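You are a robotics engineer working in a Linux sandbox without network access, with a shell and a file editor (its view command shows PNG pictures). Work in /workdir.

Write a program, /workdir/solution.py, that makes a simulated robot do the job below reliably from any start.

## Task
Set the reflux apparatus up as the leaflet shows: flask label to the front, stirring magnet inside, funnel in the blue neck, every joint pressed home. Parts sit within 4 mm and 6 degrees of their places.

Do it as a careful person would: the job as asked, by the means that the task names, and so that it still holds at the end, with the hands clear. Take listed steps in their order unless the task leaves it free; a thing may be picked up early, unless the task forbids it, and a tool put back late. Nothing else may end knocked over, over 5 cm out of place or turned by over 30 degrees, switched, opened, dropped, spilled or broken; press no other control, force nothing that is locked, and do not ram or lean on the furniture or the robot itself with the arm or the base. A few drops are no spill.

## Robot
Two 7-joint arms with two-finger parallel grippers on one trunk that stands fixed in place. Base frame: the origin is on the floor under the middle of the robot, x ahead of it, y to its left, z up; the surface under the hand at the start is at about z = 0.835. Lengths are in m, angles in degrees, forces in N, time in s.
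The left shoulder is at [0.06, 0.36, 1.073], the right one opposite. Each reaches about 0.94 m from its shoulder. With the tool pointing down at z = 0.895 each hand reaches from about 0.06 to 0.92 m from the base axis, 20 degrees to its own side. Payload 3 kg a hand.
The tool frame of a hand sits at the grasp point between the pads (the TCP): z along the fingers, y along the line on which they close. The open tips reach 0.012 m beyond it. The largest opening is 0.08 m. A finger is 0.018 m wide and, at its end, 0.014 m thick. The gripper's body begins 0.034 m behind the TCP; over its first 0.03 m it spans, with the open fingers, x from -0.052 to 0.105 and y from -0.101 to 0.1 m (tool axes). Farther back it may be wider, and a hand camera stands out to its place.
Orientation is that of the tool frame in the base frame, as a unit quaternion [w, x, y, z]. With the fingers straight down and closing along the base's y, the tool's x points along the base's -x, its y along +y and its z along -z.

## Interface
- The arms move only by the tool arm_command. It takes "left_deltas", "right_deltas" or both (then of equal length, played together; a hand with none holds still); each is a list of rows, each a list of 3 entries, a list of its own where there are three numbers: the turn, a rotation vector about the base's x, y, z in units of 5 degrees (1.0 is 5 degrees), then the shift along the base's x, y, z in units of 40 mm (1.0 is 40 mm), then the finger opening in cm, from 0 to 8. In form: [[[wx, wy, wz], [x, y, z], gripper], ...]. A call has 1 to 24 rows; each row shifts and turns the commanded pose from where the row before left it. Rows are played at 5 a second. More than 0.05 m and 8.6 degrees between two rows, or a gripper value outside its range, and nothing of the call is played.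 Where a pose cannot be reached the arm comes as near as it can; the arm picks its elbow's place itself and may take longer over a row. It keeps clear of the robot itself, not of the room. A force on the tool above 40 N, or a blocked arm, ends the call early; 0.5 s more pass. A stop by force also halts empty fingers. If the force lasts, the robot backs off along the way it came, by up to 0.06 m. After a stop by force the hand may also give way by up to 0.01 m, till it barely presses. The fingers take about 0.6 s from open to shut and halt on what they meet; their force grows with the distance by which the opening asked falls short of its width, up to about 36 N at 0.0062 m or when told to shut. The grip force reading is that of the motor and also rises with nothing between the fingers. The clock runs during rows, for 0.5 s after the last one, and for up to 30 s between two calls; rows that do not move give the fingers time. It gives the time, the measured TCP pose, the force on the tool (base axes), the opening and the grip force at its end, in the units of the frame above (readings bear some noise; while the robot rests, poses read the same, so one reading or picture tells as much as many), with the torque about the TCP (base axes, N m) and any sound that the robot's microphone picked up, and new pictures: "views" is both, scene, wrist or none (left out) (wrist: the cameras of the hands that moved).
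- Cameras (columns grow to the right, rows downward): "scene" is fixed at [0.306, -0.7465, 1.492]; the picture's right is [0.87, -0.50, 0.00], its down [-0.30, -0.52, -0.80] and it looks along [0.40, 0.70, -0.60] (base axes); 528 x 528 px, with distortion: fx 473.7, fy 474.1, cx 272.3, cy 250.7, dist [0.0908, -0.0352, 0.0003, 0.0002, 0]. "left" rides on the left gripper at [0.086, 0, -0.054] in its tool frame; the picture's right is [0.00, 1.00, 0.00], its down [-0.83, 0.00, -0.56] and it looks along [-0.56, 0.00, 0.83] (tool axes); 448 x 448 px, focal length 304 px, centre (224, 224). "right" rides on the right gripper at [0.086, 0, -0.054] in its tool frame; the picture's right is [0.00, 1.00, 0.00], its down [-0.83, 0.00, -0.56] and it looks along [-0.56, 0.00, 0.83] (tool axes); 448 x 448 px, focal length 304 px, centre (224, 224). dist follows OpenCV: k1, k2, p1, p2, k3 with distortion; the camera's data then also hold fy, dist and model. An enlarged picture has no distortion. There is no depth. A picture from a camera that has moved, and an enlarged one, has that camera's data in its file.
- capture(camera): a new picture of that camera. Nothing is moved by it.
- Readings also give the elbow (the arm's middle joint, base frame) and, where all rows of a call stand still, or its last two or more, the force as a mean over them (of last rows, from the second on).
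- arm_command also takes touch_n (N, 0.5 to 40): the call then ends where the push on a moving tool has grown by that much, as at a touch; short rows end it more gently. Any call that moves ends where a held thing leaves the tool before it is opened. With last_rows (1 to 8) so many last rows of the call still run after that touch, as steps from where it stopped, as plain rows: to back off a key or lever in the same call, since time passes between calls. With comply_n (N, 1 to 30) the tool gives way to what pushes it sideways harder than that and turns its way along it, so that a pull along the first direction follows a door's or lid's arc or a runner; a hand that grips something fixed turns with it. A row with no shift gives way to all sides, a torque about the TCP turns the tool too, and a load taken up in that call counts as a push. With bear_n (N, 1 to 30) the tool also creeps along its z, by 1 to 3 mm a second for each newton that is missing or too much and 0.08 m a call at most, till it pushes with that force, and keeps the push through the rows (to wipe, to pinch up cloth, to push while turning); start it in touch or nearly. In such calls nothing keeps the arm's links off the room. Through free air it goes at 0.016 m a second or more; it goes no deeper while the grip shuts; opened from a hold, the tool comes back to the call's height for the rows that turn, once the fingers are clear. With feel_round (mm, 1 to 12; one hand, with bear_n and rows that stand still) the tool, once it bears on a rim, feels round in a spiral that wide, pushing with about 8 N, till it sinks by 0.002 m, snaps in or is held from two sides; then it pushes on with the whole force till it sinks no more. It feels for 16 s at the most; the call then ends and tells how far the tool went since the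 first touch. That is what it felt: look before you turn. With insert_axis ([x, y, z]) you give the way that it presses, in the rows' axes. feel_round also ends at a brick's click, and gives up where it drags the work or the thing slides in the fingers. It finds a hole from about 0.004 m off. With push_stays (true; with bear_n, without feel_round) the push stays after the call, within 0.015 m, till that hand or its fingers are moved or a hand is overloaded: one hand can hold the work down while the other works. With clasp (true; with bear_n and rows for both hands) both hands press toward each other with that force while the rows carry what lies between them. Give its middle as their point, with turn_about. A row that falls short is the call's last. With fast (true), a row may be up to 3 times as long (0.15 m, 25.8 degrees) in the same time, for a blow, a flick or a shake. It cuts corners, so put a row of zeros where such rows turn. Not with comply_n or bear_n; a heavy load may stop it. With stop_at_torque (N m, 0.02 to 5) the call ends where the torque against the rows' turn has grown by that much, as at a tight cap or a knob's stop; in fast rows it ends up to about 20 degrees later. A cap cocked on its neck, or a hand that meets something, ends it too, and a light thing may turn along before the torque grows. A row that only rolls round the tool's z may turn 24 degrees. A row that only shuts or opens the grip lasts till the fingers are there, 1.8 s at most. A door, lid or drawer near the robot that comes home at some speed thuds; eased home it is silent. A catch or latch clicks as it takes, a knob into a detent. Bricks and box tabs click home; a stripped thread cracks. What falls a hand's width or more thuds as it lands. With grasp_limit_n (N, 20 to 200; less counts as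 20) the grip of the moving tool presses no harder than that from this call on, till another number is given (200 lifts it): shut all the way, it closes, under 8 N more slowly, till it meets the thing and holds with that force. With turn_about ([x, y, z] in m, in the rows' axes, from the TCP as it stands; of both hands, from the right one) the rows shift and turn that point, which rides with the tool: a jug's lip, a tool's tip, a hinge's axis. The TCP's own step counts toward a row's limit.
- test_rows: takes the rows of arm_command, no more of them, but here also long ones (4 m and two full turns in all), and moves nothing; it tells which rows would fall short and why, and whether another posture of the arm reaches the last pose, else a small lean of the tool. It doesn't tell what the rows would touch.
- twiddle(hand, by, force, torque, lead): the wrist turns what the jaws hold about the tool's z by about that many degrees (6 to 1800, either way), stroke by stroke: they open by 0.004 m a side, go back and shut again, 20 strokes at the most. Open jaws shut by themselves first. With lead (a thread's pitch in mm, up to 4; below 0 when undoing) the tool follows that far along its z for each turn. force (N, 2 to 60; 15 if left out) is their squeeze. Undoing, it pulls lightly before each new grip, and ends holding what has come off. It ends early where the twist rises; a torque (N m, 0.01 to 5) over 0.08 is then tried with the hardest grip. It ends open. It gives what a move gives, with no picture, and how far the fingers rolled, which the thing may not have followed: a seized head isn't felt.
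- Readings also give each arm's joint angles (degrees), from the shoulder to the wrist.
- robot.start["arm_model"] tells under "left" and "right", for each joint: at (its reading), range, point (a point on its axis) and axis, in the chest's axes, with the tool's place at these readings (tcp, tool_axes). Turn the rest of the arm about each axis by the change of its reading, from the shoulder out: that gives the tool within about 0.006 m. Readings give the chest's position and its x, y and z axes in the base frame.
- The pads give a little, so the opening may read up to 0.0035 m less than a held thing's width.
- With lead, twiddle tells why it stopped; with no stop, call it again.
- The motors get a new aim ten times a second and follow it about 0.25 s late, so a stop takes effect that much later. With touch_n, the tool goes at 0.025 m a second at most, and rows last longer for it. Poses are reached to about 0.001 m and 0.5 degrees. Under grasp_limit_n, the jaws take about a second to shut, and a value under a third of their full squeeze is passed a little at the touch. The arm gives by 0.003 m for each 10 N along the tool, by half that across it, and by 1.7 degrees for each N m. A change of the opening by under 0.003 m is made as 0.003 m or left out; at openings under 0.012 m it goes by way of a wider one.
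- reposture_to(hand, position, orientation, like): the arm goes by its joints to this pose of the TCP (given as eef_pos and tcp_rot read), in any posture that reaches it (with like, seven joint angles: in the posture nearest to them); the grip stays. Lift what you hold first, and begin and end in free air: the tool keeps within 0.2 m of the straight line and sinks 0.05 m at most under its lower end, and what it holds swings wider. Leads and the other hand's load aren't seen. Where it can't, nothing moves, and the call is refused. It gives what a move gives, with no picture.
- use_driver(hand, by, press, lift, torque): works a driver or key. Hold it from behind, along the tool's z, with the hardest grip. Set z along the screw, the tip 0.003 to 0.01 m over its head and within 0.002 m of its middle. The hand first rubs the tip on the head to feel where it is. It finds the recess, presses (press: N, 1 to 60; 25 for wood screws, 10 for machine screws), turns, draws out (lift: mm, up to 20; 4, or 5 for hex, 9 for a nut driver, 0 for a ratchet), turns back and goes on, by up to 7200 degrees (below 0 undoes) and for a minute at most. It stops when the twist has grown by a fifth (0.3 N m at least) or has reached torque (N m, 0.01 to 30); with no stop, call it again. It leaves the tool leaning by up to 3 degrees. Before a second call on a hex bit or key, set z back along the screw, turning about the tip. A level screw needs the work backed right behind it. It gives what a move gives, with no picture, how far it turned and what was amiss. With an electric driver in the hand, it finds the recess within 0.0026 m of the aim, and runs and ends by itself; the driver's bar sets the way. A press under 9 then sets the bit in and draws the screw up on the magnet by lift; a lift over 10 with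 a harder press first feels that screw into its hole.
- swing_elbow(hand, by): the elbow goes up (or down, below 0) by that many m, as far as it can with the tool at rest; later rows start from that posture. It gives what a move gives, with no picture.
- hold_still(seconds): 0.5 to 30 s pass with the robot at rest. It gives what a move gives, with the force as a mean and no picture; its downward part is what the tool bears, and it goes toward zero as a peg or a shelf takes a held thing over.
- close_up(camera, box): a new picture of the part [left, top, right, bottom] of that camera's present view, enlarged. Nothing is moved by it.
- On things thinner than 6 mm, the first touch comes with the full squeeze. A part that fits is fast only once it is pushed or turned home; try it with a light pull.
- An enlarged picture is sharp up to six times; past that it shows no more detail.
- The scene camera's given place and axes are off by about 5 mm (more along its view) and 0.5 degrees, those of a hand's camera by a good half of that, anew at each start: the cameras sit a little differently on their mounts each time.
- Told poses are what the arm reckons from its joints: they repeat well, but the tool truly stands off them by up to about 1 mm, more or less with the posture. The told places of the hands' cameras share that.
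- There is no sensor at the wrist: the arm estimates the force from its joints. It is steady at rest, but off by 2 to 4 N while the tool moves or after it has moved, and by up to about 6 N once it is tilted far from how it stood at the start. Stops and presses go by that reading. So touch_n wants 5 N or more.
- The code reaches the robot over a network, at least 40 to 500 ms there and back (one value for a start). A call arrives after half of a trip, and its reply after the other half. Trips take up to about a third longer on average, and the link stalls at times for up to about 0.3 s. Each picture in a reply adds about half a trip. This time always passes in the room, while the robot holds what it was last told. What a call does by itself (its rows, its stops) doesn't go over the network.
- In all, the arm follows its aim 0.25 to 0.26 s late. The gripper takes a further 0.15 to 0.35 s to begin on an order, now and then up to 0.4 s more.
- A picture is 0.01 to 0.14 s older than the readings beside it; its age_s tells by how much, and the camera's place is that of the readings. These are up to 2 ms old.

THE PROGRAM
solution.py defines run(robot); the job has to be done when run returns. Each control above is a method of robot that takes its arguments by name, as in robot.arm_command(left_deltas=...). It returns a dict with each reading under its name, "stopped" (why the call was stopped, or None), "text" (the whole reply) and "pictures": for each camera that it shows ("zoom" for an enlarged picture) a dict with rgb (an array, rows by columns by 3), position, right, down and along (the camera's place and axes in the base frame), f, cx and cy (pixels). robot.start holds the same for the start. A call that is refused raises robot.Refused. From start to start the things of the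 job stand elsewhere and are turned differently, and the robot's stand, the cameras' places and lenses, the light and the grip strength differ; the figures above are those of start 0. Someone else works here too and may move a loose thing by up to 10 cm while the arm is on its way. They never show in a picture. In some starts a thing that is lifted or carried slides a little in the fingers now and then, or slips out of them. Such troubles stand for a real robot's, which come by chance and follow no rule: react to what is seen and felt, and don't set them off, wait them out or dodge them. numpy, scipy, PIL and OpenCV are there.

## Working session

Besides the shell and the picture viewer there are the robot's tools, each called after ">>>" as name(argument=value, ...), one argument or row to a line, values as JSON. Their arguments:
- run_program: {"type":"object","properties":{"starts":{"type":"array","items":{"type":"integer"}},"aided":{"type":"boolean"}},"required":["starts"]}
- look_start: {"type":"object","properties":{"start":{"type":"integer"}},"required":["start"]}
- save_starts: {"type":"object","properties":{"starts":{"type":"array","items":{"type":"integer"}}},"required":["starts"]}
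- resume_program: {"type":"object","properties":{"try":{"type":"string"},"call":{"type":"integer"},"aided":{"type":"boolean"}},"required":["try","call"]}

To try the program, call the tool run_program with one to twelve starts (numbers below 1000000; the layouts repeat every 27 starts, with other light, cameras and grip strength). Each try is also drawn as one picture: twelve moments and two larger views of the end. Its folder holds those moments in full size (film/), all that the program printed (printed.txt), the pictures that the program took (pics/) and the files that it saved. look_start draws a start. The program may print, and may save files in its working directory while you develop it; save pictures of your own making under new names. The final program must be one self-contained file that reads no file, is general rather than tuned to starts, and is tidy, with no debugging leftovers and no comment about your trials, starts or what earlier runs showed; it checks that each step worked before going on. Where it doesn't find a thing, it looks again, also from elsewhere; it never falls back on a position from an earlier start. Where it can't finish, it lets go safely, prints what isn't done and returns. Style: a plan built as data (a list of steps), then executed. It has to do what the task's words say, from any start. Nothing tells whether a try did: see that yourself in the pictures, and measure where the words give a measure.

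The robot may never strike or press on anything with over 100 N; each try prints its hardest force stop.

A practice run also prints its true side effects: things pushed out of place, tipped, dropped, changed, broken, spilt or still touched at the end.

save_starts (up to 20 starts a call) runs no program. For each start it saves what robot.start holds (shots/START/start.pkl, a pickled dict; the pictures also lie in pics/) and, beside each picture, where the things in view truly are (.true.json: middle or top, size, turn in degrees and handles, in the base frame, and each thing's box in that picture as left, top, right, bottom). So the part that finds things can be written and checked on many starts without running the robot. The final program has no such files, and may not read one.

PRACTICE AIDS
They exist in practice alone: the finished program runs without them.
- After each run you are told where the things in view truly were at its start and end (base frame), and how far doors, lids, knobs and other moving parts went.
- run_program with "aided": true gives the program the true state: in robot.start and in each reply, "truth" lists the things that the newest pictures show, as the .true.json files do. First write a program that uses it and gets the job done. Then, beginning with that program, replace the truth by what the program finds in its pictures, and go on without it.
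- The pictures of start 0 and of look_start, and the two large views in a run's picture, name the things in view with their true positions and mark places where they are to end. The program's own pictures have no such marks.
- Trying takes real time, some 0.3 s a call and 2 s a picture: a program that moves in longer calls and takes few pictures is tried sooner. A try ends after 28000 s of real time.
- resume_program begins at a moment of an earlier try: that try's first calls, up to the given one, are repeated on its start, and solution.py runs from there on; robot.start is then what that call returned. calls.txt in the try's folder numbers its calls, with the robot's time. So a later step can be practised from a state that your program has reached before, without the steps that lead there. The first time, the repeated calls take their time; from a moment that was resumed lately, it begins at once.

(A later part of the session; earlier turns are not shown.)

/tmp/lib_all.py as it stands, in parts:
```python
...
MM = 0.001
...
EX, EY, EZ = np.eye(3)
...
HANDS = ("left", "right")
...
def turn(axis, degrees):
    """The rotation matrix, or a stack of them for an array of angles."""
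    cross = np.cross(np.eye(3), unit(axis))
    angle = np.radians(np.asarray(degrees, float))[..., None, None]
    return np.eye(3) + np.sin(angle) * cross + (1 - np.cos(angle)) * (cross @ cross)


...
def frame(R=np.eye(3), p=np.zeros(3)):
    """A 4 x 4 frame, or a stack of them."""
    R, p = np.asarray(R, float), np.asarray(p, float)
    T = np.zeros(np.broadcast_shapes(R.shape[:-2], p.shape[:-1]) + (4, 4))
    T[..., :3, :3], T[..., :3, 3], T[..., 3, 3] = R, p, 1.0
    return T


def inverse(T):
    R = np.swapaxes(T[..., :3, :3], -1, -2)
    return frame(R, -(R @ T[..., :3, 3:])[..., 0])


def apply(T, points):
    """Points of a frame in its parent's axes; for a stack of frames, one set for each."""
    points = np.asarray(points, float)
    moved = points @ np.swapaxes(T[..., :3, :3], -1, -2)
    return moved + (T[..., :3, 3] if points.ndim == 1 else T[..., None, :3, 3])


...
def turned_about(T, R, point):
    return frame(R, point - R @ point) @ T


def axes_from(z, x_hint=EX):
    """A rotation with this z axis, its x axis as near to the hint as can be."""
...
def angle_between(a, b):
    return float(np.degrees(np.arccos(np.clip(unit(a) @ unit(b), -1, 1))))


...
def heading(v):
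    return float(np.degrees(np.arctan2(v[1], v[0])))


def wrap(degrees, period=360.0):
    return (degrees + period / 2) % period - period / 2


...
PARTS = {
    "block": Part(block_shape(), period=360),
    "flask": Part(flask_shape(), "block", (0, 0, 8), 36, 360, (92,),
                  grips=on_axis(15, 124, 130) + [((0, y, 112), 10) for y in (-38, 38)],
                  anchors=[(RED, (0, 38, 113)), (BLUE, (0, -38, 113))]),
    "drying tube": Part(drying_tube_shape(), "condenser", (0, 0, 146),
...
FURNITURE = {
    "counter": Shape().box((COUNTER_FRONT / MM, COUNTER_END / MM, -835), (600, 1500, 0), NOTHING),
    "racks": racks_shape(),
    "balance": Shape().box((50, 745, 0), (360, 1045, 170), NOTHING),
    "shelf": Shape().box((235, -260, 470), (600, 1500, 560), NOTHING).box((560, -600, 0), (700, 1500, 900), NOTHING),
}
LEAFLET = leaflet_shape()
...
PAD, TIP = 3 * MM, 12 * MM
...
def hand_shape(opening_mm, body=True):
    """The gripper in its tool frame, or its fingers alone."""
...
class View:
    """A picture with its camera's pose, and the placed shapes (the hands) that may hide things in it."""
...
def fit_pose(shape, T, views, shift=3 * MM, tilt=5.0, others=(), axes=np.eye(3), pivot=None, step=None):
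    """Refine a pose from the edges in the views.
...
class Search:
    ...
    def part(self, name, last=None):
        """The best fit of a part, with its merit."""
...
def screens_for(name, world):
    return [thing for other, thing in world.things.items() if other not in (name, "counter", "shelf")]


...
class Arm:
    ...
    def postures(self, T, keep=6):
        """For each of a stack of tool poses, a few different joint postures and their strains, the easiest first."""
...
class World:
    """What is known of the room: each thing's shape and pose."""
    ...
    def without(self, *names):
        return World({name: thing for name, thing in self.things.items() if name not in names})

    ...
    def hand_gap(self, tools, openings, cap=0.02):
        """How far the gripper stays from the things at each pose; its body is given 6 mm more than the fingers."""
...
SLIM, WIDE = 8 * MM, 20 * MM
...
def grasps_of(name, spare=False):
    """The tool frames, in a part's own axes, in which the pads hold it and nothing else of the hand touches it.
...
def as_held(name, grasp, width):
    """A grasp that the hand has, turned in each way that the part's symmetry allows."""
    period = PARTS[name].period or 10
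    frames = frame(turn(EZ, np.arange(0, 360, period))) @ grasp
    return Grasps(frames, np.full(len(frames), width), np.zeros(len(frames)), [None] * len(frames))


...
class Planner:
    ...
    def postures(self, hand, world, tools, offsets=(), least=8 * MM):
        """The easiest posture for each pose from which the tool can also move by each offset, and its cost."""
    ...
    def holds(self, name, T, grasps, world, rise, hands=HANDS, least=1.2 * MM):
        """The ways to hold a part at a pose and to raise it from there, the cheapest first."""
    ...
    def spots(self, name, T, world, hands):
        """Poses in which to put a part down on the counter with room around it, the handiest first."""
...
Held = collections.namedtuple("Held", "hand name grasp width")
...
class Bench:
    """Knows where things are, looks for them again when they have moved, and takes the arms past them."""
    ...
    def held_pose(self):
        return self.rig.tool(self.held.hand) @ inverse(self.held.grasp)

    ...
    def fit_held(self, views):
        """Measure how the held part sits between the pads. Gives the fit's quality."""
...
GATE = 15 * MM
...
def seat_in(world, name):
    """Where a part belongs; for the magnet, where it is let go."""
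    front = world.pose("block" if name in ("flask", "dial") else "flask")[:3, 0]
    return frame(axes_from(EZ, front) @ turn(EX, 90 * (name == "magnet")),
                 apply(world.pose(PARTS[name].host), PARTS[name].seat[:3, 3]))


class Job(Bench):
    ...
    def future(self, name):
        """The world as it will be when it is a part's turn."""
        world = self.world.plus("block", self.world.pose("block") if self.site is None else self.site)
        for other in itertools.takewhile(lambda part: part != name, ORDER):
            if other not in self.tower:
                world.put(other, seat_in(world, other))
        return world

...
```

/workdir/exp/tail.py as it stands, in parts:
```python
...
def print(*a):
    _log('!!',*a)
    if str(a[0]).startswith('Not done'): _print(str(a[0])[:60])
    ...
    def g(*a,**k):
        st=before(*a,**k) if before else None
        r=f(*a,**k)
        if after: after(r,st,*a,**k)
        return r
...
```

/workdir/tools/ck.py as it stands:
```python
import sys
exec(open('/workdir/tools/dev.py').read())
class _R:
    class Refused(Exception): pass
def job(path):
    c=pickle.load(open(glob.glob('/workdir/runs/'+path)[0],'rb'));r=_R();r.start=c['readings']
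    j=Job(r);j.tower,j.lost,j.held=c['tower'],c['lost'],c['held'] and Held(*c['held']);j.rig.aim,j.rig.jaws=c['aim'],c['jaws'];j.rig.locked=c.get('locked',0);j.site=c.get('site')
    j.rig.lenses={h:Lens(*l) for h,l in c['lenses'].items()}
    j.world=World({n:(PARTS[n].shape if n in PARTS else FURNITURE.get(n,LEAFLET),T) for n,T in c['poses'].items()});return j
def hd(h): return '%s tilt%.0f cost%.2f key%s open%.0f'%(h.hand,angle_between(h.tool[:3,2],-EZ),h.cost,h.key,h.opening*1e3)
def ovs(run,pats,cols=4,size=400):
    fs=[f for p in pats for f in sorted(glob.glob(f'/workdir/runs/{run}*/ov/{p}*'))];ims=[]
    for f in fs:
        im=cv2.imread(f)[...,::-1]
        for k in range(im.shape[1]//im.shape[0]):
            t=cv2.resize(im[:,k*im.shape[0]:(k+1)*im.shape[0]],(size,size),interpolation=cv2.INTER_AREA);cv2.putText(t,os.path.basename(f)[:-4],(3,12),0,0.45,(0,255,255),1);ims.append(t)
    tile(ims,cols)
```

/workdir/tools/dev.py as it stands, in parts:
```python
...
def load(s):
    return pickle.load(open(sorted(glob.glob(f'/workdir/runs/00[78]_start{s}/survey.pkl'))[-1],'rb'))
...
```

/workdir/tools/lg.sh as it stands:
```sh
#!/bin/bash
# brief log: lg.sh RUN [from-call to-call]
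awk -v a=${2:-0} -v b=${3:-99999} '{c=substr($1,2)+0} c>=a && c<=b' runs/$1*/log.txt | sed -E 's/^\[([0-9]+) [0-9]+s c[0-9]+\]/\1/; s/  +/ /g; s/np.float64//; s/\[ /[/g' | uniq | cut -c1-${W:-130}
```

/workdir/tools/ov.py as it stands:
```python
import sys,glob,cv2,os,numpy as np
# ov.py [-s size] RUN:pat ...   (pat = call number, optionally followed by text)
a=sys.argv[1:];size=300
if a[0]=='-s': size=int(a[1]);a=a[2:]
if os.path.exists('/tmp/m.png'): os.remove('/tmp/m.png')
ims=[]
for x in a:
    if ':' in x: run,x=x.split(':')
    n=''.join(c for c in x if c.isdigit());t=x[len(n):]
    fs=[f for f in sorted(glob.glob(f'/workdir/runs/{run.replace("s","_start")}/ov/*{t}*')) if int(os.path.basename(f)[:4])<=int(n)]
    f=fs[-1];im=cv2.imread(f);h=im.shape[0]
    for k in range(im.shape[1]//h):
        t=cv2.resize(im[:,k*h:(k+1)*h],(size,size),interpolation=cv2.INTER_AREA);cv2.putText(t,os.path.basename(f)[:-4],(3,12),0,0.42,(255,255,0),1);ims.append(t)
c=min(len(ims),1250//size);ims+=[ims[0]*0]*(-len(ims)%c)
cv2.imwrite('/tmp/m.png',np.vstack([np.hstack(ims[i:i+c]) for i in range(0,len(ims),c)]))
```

```bash
cd /workdir && cat tools/dev.py | head -40; ls runs/*/dump | grep -c held; ls runs/*/dump/*flask* | wc -l; python3 - <<'EOF'
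import pickle
d=pickle.load(open('/workdir/runs/019_start0/dump/0213_held_flask.pkl','rb'));print(d['truth'][:3])
EOF
```

```text
import sys,glob,pickle,os,time
sys.path.insert(0,'/workdir/tools')
_src=''.join(open(f).read() for f in sorted(glob.glob('/workdir/src/*.py')))
open('/tmp/lib_all.py','w').write(_src)
exec(compile(_src,'/tmp/lib_all.py','exec'))
from PIL import Image
np.set_printoptions(precision=3,suppress=True,linewidth=200)
def overlay(view,items,scale=1,others=()):
    im=cv2.resize(view.rgb,None,fx=scale,fy=scale,interpolation=cv2.INTER_CUBIC)
    for shape,T in items:
        d=np.linalg.norm(T[:3,3]-view.eye)
        p,u,n,a,b=visible_edges(shape,T,view,max(5*d/view.f/scale,0.0003),others)
        for q in u: cv2.circle(im,(int((q[0]*scale-.5)*16),int((q[1]*scale-.5)*16)),12,(255,0,255),-1,cv2.LINE_AA,4)
    return im
def tile(ims,cols,out='/tmp/m.png',size=None):
    if size: ims=[cv2.resize(i,(size,int(size*i.shape[0]/i.shape[1])),interpolation=cv2.INTER_AREA) for i in ims]
    w=max(i.shape[1] for i in ims);h=max(i.shape[0] for i in ims)
    m=np.zeros((h*((len(ims)+cols-1)//cols),w*cols,3),np.uint8)
    for k,i in enumerate(ims): m[k//cols*h:k//cols*h+i.shape[0],k%cols*w:k%cols*w+i.shape[1]]=i
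    Image.fromarray(m).save(out)
def load(s):
    return pickle.load(open(sorted(glob.glob(f'/workdir/runs/00[78]_start{s}/survey.pkl'))[-1],'rb'))
def truths(D):
    T={}
    for v in D:
        for t in v.get('truth') or []: T[t['name']]=t
    return T
_MOUNT=frame(np.array([[0,1,0],[-.8267,0,-.5626],[-.5626,0,.8267]]).T,[0.086,0,-0.054])
def calview(s,v,_C={}):
    if not _C: _C.update(pickle.load(open('/workdir/tools/cal12.pkl','rb')))
    c=_C[s];k=int(v['cam']=='left'); w=View(v);w.told=frame(w.told_axes,v['position'])
    R=w.told[:3,:3]@Rotation.from_rotvec(c['rot'][k]*1e-3).as_matrix()
    P=(w.told@inverse(_MOUNT))[:3,3]-c['off'][k]+(k-.5)*c['lr']*1e-3+[0,0,0.00075]
    w.pose=frame(R,P-R@c['pc'][k]); return w
def unwrap(view,T,zr,rr,k=6):
    z=T[:3,2];mid=T[:3,3]+z*np.mean(zr)*MM;s=unit(np.cross(z,view.eye-mid))
    Z,Rr=np.meshgrid(np.arange(zr[0]*k,zr[1]*k)/k+.5/k,np.arange(-rr*k,rr*k)/k+.5/k)
    im=sample(view.rgb,view.project(T[:3,3]+Z[...,None]*MM*z+Rr[...,None]*MM*s)[0]).copy()
    for a in range(0,zr[1],5):
        x=int((a-zr[0])*k); cv2.line(im,(x,0),(x,8 if a%10 else 14),(255,255,0),1)
66
16
[{'name': 'heating block', 'centre': [0.738, 0.007, 0.864], 'size': [0.131, 0.135, 0.058], 'yaw': -89.0, 'tilt': 0, 'foot_top_z': [0.835, 0.893]}, {'name': 'stirring magnet', 'centre': [0.625, -0.39, 0.868], 'size': [0.019, 0.01, 0.01], 'yaw': -90.0, 'tilt': 0, 'foot_top_z': [0.863, 0.873]}, {'name': 'dial thermometer', 'centre': [0.787, 0.189, 0.852], 'size': [0.032, 0.032, 0.094], 'yaw': 51.0, 'tilt': 92, 'foot_top_z': [0.835, 0.87]}]
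```

```bash
cd /workdir && cat > tools/held.py <<'EOF'
exec(open('/workdir/tools/dev.py').read())
NAME={'block':'heating block','magnet':'stirring magnet','dial':'dial thermometer','flask':'three-neck flask','adaptor':'thermometer adaptor','sleeve':'rubber sleeve','thermometer':'stem thermometer','funnel':'dropping funnel','stopper':'funnel stopper','condenser':'coil condenser','drying tube':'drying tube','bung':'vented bung'}
class FakeRig:
    def __init__(s,d): s.d=d
    def tool(s,h): return s.d['tools'][h]
    def width(s,h): return s.d['widths'][h]
def case(f):
    d=pickle.load(open(f,'rb'));b=Bench.__new__(Bench);b.rig=FakeRig(d);b.held=Held(*d['held']) if d['held'] else None
    b.world=World({n:(PARTS[n].shape if n in PARTS else FURNITURE.get(n,LEAFLET),T) for n,T in d['poses'].items()})
    views=[]
    for rgb,pose,ff,c,tcp,ax in d['views']:
        v=View.__new__(View);v.rgb,v.pose,v.f,v.centre,v.tcp,v.told_axes,v.size=rgb,pose,ff,c,tcp,ax,rgb.shape[0]
        own=[h for h in HANDS if np.linalg.norm(d['tools'][h][:3,3]-tcp)<0.002]
        v.screens=[(hand_shape(round(d['widths'][h]/MM),h not in own),d['tools'][h]) for h in HANDS if h in own or (b.held and h==b.held.hand)]
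        views.append(v)
    return b,views,{t['name']:t for t in d['truth'] or []}
def err(name,T,truth):
    t=truth.get(NAME[name])
    if not t: return 'no truth'
    e=(apply(T,PARTS[name].shape.middle*(EZ if name=='flask' else 1))-t['centre'])*1e3
    return 'e%s tilt%+.0f(%d)'%(e.round().astype(int),angle_between(T[:3,2],EZ)-t['tilt'],t['tilt'])+(' yaw%+.0f'%wrap(heading(T[:3,0])-90-t['yaw']-180*0) if t['tilt']<25 and PARTS[name].period==360 else '')
EOF
cat > /tmp/q.py <<'EOF'
exec(open('/workdir/tools/held.py').read())
for f in sorted(glob.glob('/workdir/runs/019*/dump/*flask*')):
    b,views,truth=case(f);hand,name=b.held[:2];T=b.held_pose();tool=b.rig.tool(hand);part=PARTS[name];pivot=apply(tool,PAD*EZ)
    q=b.fit_held(views);T1=b.held_pose()
    def fit_from(start,wide,roll=2): return fit_pose(part.shape,start,views,np.multiply((1.4,2.3,2.3),(1+1.5*wide)*MM),[4.5+8*wide,1.7+wide,roll],screens_for(name,b.world),axes_from(start[:3,2],tool[:3,1]),apply(inverse(start),pivot))
    print(f[14:25],f[-19:-15],len(views),'q%.2f'%q,err(name,T1,truth))
    t=time.time();fits=[fit_from(turned_about(T,turn(tool[:3,1],a),pivot),0.3,4) for a in range(-40,41,10)]
    fit=max(fits,key=lambda f:f.quality);print('   ',np.array([f.quality for f in fits]).round(2),err(name,fit.pose,truth),'%.1fs'%(time.time()-t))
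    fits=[fit_from(fit.pose@frame(turn(EZ,a)),0,4) for a in range(-18,19,6)]
    fit=max(fits,key=lambda f:f.quality);print('   ',np.array([f.quality for f in fits]).round(2),err(name,fit.pose,truth))
EOF
OMP_NUM_THREADS=1 python3 -W ignore /tmp/q.py
```

```text
019_start0/ 0161 1 q0.28 e[-7 -6 19] tilt+19(71)
    [0.27 0.7  0.73 0.35 0.33 0.3  0.25 0.19 0.32] e[ 1  0 -1] tilt-0(71) 0.7s
    [0.73 0.73 0.73 0.73 0.72 0.72 0.72] e[ 1  0 -1] tilt-0(71)
019_start0/ 0187 2 q0.31 e[ 1 -4  0] tilt-2(21) yaw+165
    [0.34 0.58 0.65 0.53 0.56 0.12 0.12 0.11 0.14] e[0 0 1] tilt+0(21) yaw+176 1.3s
    [0.52 0.66 0.66 0.66 0.66 0.63 0.53] e[0 0 1] tilt+0(21) yaw+177
019_start0/ 0200 2 q0.61 e[0 0 1] tilt-0(4) yaw+170
    [0.15 0.29 0.56 0.73 0.73 0.74 0.14 0.14 0.17] e[ 0 -1  1] tilt+0(4) yaw-180 1.5s
    [0.61 0.74 0.73 0.73 0.73 0.63 0.61] e[ 0 -1  1] tilt+0(4) yaw-180
019_start0/ 0213 2 q0.61 e[ 0 -1  1] tilt+0(0) yaw+171
    [0.14 0.16 0.53 0.74 0.74 0.74 0.71 0.17 0.19] e[ 0 -1  1] tilt+0(0) yaw+180 1.4s
    [0.58 0.75 0.75 0.75 0.75 0.74 0.59] e[ 0 -1  1] tilt+0(0) yaw+180
019_start11 0185 1 q0.65 e[0 0 1] tilt+0(0) yaw-180
    [0.25 0.38 0.5  0.6  0.6  0.65 0.64 0.2  0.14] e[0 0 1] tilt+0(0) yaw-180 0.7s
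    [0.42 0.61 0.6  0.6  0.6  0.61 0.43] e[-2 -2  0] tilt+2(0) yaw+179
019_start11 0213 2 q0.60 e[0 0 0] tilt+0(0) yaw-180
    [0.13 0.19 0.59 0.6  0.6  0.6  0.4  0.2  0.14] e[0 0 0] tilt+0(0) yaw-180 1.4s
    [0.46 0.59 0.59 0.6  0.6  0.6  0.5 ] e[0 0 0] tilt+0(0) yaw-180
019_start2/ 0113 1 q0.55 e[-1 -1  0] tilt-1(63)
    [0.56 0.55 0.55 0.55 0.17 0.17 0.18 0.25 0.2 ] e[-1 -1  0] tilt-1(63) 0.7s
    [0.52 0.55 0.54 0.55 0.71 0.7  0.7 ] e[-2 -1  0] tilt-0(63)
019_start2/ 0134 2 q0.46 e[ 1 -1  1] tilt+0(3) yaw+167
    [0.19 0.25 0.43 0.5  0.42 0.41 0.22 0.16 0.18] e[ 1 -1  1] tilt+0(3) yaw+173 1.3s
    [0.42 0.44 0.65 0.65 0.65 0.65 0.65] e[ 1 -1  1] tilt+0(3) yaw-180
019_start2/ 0144 2 q0.54 e[0 0 1] tilt+0(0) yaw+170
    [0.2  0.2  0.28 0.55 0.65 0.52 0.42 0.17 0.18] e[0 0 1] tilt+0(0) yaw+180 1.3s
    [0.5  0.64 0.65 0.65 0.65 0.64 0.47] e[0 0 1] tilt+0(0) yaw+180
019_start2/ 0154 2 q0.57 e[ 0 -1  1] tilt-0(1) yaw+177
    [0.22 0.26 0.31 0.64 0.65 0.65 0.42 0.21 0.18] e[1 0 1] tilt-1(1) yaw-180 1.3s
    [0.51 0.65 0.65 0.64 0.65 0.65 0.5 ] e[1 0 1] tilt-1(1) yaw-179
019_start2/ 0164 2 q0.65 e[ 1 -1  1] tilt-0(1) yaw+180
    [0.19 0.23 0.3  0.64 0.64 0.64 0.35 0.19 0.18] e[ 1 -1  1] tilt-0(1) yaw+180 1.3s
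    [0.5  0.56 0.64 0.64 0.64 0.55 0.5 ] e[ 1 -1  1] tilt-0(1) yaw-180
019_start2/ 0177 2 q0.65 e[0 0 1] tilt+0(0) yaw-180
    [0.24 0.26 0.3  0.64 0.64 0.64 0.53 0.2  0.18] e[0 0 1] tilt+0(0) yaw-180 1.6s
    [0.51 0.57 0.64 0.64 0.64 0.54 0.49] e[0 0 1] tilt+0(0) yaw-180
019_start5/ 0288 1 q0.47 e[ 1  1 13] tilt+2(102)
    [0.35 0.76 0.77 0.77 0.52 0.33 0.   0.   0.  ] e[ 2  1 -1] tilt-1(102) 0.4s
    [0.36 0.58 0.76 0.76 0.71 0.5  0.42] e[ 2  1 -1] tilt-1(102)
019_start5/ 0353 1 q0.65 e[1 0 0] tilt-1(115)
    [0.3  0.59 0.65 0.65 0.65 0.65 0.64 0.25 0.25] e[1 0 0] tilt-1(115) 0.6s
    [0.3  0.39 0.65 0.65 0.65 0.42 0.45] e[1 0 0] tilt-1(115)
019_start5/ 0379 1 q0.71 e[0 0 0] tilt+1(0) yaw-179
    [0.2  0.34 0.54 0.71 0.71 0.71 0.71 0.22 0.22] e[0 0 0] tilt+1(0) yaw-179 0.8s
    [0.52 0.72 0.71 0.71 0.71 0.7  0.7 ] e[0 0 0] tilt+1(0) yaw+180
019_start5/ 0402 2 q0.60 e[ 1 -1  0] tilt-0(1) yaw-179
    [0.13 0.13 0.23 0.6  0.6  0.6  0.27 0.19 0.15] e[ 1 -1  0] tilt+0(1) yaw-179 1.5s
    [0.59 0.6  0.6  0.6  0.6  0.59 0.57] e[ 1 -1  0] tilt+0(1) yaw-179
```

```bash
cd /workdir && cat > /tmp/q.py <<'EOF'
exec(open('/workdir/tools/ck.py').read())
j=job('019_start0/sub_507.pkl');hand,name,grasp,width=j.held
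T=seat_in(j.world,name);g=as_held(name,grasp,width);tools=T@g.frames;w=j.world.without(name)
print(tools[:,:3,3],tools[:,2,2])
print(w.hand_gap(tools,g.widths+SLIM,0.012))
for off in ((),(0.143*EZ,)):
    q,c=j.planner.postures(hand,w,tools,off,3.5*MM);print(c)
ck=job('019_start0/sub_481.pkl');f=ck.future(name);seats=ck.planner.holds(name, seat_in(f, name), grasps_of(name), f, PARTS[name].dip + GATE)
print([(hd(h),h.tool[:3,0].round(2)) for h in seats if h.hand=='left' and h.key==(False,6,0)])
j=job('019_start2/sub_254.pkl');hand,name,grasp,width=j.held
sp=j.planner.spots(name,j.held_pose(),j.world,[hand]);print(len(sp),grasp[:3,:3],sp[0][0])
EOF
OMP_NUM_THREADS=1 python3 -W ignore /tmp/q.py;  W=150 tools/lg.sh 019_start2 195 254; python3 tools/ov.py -s 310 019s2:208 210 212 254held
```

```text
[[ 0.745 -0.029  1.031]
 [ 0.745 -0.03   1.031]
 [ 0.745 -0.031  1.031]
 [ 0.747 -0.031  1.031]
 [ 0.747 -0.03   1.031]
 [ 0.747 -0.029  1.031]] [-0.972 -0.972 -0.972 -0.972 -0.972 -0.972]
[0.012 0.012 0.012 0.012 0.012 0.012]
[0.002 0.002 0.693   inf   inf   inf]
[inf inf inf inf inf inf]
[('left tilt15 cost0.06 key(False, 6, 0) open26', array([-0.79,  0.56, -0.26])), ('left tilt15 cost0.06 key(False, 6, 0) open26', array([-0.91,  0.34, -0.26])), ('left tilt15 cost0.08 key(False, 6, 0) open26', array([-0.62,  0.74, -0.26])), ('left tilt15 cost0.10 key(False, 6, 0) open26', array([-0.96,  0.09, -0.26]))]
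48 [[ 0.014 -0.365 -0.931]
 [ 0.01   0.931 -0.365]
 [ 1.    -0.004  0.017]] [[ 0.03  -0.5    0.865  0.601]
 [-0.017 -0.866 -0.5    0.094]
 [ 0.999  0.    -0.035  0.847]
 [ 0.     0.     0.     1.   ]]
195 STEP dial thermometer into the block's well
195 take thermometer right tilt89 cost0.32 key(False, 34, 0) open26
207 refit thermometer q0.81 4.2mm 2.6d err[-3 -1 3]
210 refit thermometer q0.78 0.6mm 0.8d err[-3 -1 4]
212 refit thermometer q0.80 2.0mm 1.2d err[-1 0 4]
213 !! Trouble the fingers missed the thermometer
239 search thermometer 3 q0.76 m0.60 [777.4 148.3 925.8] [0.03 -0.02 1. ] 176 err[0 -1 1]
239 take thermometer left tilt89 cost0.32 key(False, 34, 0) open26
246 refit thermometer q0.83 2.4mm 1.3d err[-1 -2 2]
249 refit thermometer q0.82 1.0mm 1.1d err[-1 -1 1]
251 refit thermometer q0.82 0.6mm 0.9d err[0 -1 1]
254 held thermometer q0.80 tip [-1.2 -0.8 -0.6] 1.5d w4.7 err[-1 -1 0]
254 put_down thermometer [615.7 84.4 847.1]
254 !! Trouble there is no room to put the thermometer down
254 put_down thermometer False
254 !! Trouble there is no room to put the thermometer down
254 put_down thermometer False
254 !! Trouble there is no room to put the thermometer down
254 put_down thermometer False
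254 !! Trouble there is no room to put the thermometer down
254 put_down thermometer False
254 !! Trouble there is no room to put the thermometer down
254 put_down thermometer False
254 !! Trouble there is no room to put the thermometer down
254 put_down thermometer False
254 !! Trouble there is no room to put the thermometer down
254 !! Not done, because there is no room to put the thermometer down: dial thermometer into the block's well; stirring magnet into the flask; adaptor
254 put_down thermometer False
254 !! Trouble there is no room to put the thermometer down
```

View /tmp/m.png

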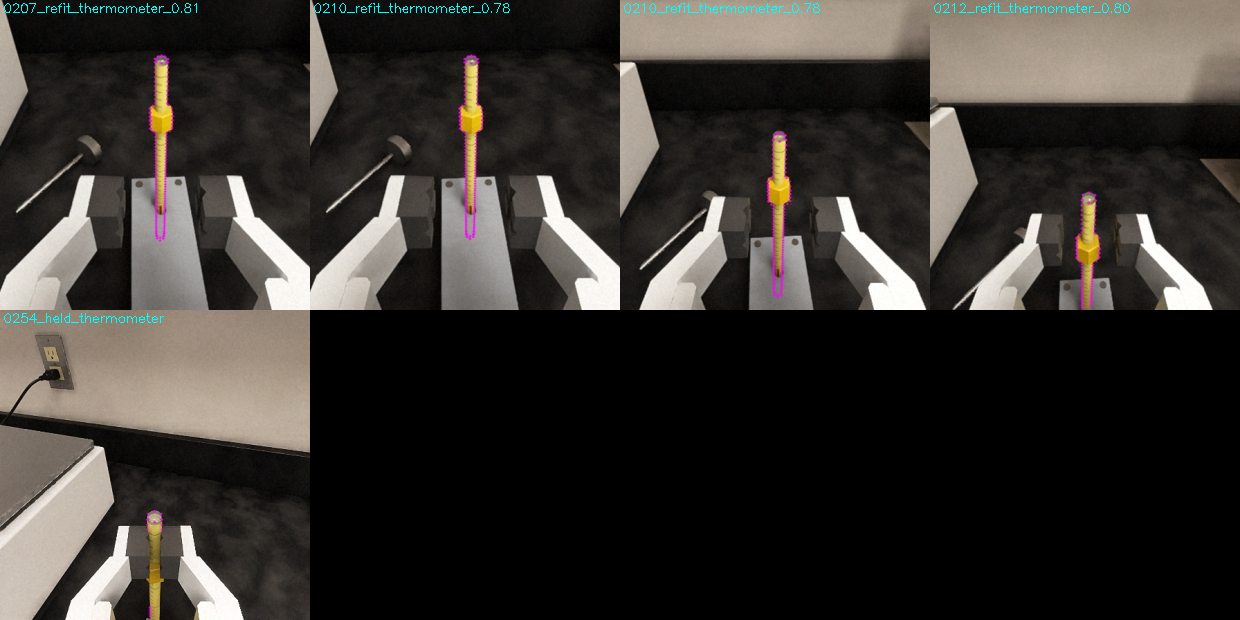

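```bash
cd /workdir && W=150 tools/lg.sh 019_start5 1110 1152;  W=170 tools/lg.sh 019_start5 135 345 | grep -v gw | head -70; python3 tools/ov.py -s 250 019s5:1128 1131 1133 140 174 233 235 258 310
```

```text
1110 STEP bung into the drying tube
1110 take bung left tilt0 cost0.52 key(False, 123, 0) open41
1129 refit bung q0.58 0.2mm 0.1d err[0 0 1]
1131 refit bung q0.59 0.3mm 0.2d err[0 0 0]
1133 refit bung q0.00 0.5mm 0.5d 
1133 !! Trouble the bung is not where it was
1151 search bung 3 q0.72 m0.57 [729.7 377.9 845.7] [0.01 -1. 0. ] 1 err[0 0 1]
1151 take bung left tilt0 cost0.48 key(False, 123, 0) open41
135 refit block q0.77 3.6mm 0.5d err[1 0 0]
135 STEP flask into the block, label to the front
135 take flask left tilt34 cost0.57 key(False, 162, (120.0)) open40
140 refit flask q0.07 3.0mm 1.8d err[46 40 10]
140 refit flask q0.07 9.1mm 3.1d err[47 31 9]
140 !! Trouble the flask is not where it was
153 search flask 3 q0.78 m0.54 [637.3 174. 876.8] [0.88 0.18 -0.43] -168 err[0 0 0]
153 nudge adaptor right 1.82 8 40.0mm 45.0d
166 refit adaptor q0.90 1.7mm 1.2d err[-1 -2 1]
166 refit adaptor q0.47 0.9mm 1.3d err[-1 -1 0]
174 refit adaptor q0.04 10.2mm 1.7d err[-46 -30 1]
174 refit adaptor q0.11 3.7mm 8.7d err[-39 -30 1]
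174 refit adaptor q0.04 10.2mm 2.0d err[-46 -31 1]
174 refit adaptor q0.04 11.0mm 1.6d err[-48 -29 1]
174 !! Trouble the adaptor is not where it was
193 search adaptor 3 q0.95 m0.78 [622.6 70.8 845.3] [-0.84 -0.55 0. ] -55 err[0 0 0]
193 take adaptor right tilt30 cost0.85 key(False, 26, 0) open41
206 refit adaptor q0.97 0.8mm 0.6d err[0 -1 0]
206 refit adaptor q0.39 0.8mm 1.7d err[0 -1 0]
208 refit adaptor q0.95 0.6mm 0.4d err[0 -1 0]
208 refit adaptor q0.39 0.6mm 1.7d err[0 -1 0]
210 refit adaptor q0.86 0.4mm 0.1d err[0 -1 0]
210 refit adaptor q0.40 0.6mm 1.7d err[0 -1 0]
213 held adaptor q0.76 tip [0.1 -0.2 2.4] 4.0d w18.7 err[0 -1 1]
213 put_down adaptor [695. -88.6 845.7]
217 STOP arm_command stopped in row 6 (right hand): the force on the tool changed by as much as was asked; the 
221 refit adaptor q0.96 2.6mm 0.3d err[0 -1 1]
221 refit adaptor q0.29 4.9mm 0.5d err[1 -4 1]
221 nudge flask left 2.00 5 10.0mm 45.0d
233 refit flask q0.79 0.8mm 0.2d err[0 0 -1]
235 STOP arm_command stopped in row 3 (left hand): the force on the tool changed by as much as was asked; the c
236 !! Trouble something is in the way at the flask
250 search flask 3 q0.75 m0.53 [609.2 168.8 876.5] [0.88 0.18 -0.43] -168 err[0 0 0]
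250 nudge flask left 2.00 3 20.0mm 0.0d
257 refit flask q0.80 0.7mm 0.4d err[0 -1 -1]
259 STOP arm_command stopped in row 3 (left hand): the force on the tool changed by as much as was asked; the c
260 !! Trouble something is in the way at the flask
272 search flask 3 q0.73 m0.49 [579.5 162.5 875.6] [0.89 0.19 -0.41] -168 err[0 0 0]
272 take flask left tilt30 cost1.07 key(False, 179, (150.0)) open28
281 refit flask q0.77 0.7mm 0.6d err[1 0 -1]
283 refit flask q0.79 0.1mm 0.2d err[1 1 -1]
285 refit flask q0.83 1.2mm 0.6d err[2 1 -2]
288 held flask q0.47 tip [-3. -8.4 -17.8] 10.8d w18.7 err[0 1 13]
288 put_down flask [742.3 169.7 888.9]
294 STOP arm_command stopped in row 6 (left hand): the force on the tool changed by as much as was asked; the c
298 refit flask q0.23 14.5mm 5.4d err[14 0 7]
298 refit flask q0.48 30.2mm 1.0d err[-2 5 6]
298 take flask left tilt43 cost0.25 key(False, 66, (150.0)) open50
305 refit flask q0.31 2.7mm 4.1d err[0 8 6]
305 refit flask q0.33 7.7mm 3.7d err[5 8 7]
308 refit flask q0.28 5.0mm 1.7d err[4 9 7]
308 refit flask q0.28 6.1mm 1.6d err[5 10 7]
309 STOP arm_command stopped in row 4 (left hand): the force on the tool changed by as much as was asked; the c
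310 refit flask q0.13 1.5mm 1.8d err[-7 10 10]
310 refit flask q0.21 12.7mm 11.8d err[4 7 10]
310 !! Trouble the flask is not where it was
330 search flask 3 q0.38 m0.25 [653. 175.7 884.1] [-1. -0.04 -0.08] 53 err[-4 0 7]
341 search flask 6 q0.77 m0.52 [656.1 175.7 877. ] [-0.91 -0.03 -0.41] -34 err[-1 0 0]
341 take flask left tilt37 cost0.82 key(False, 168, (135.0)) open40
```

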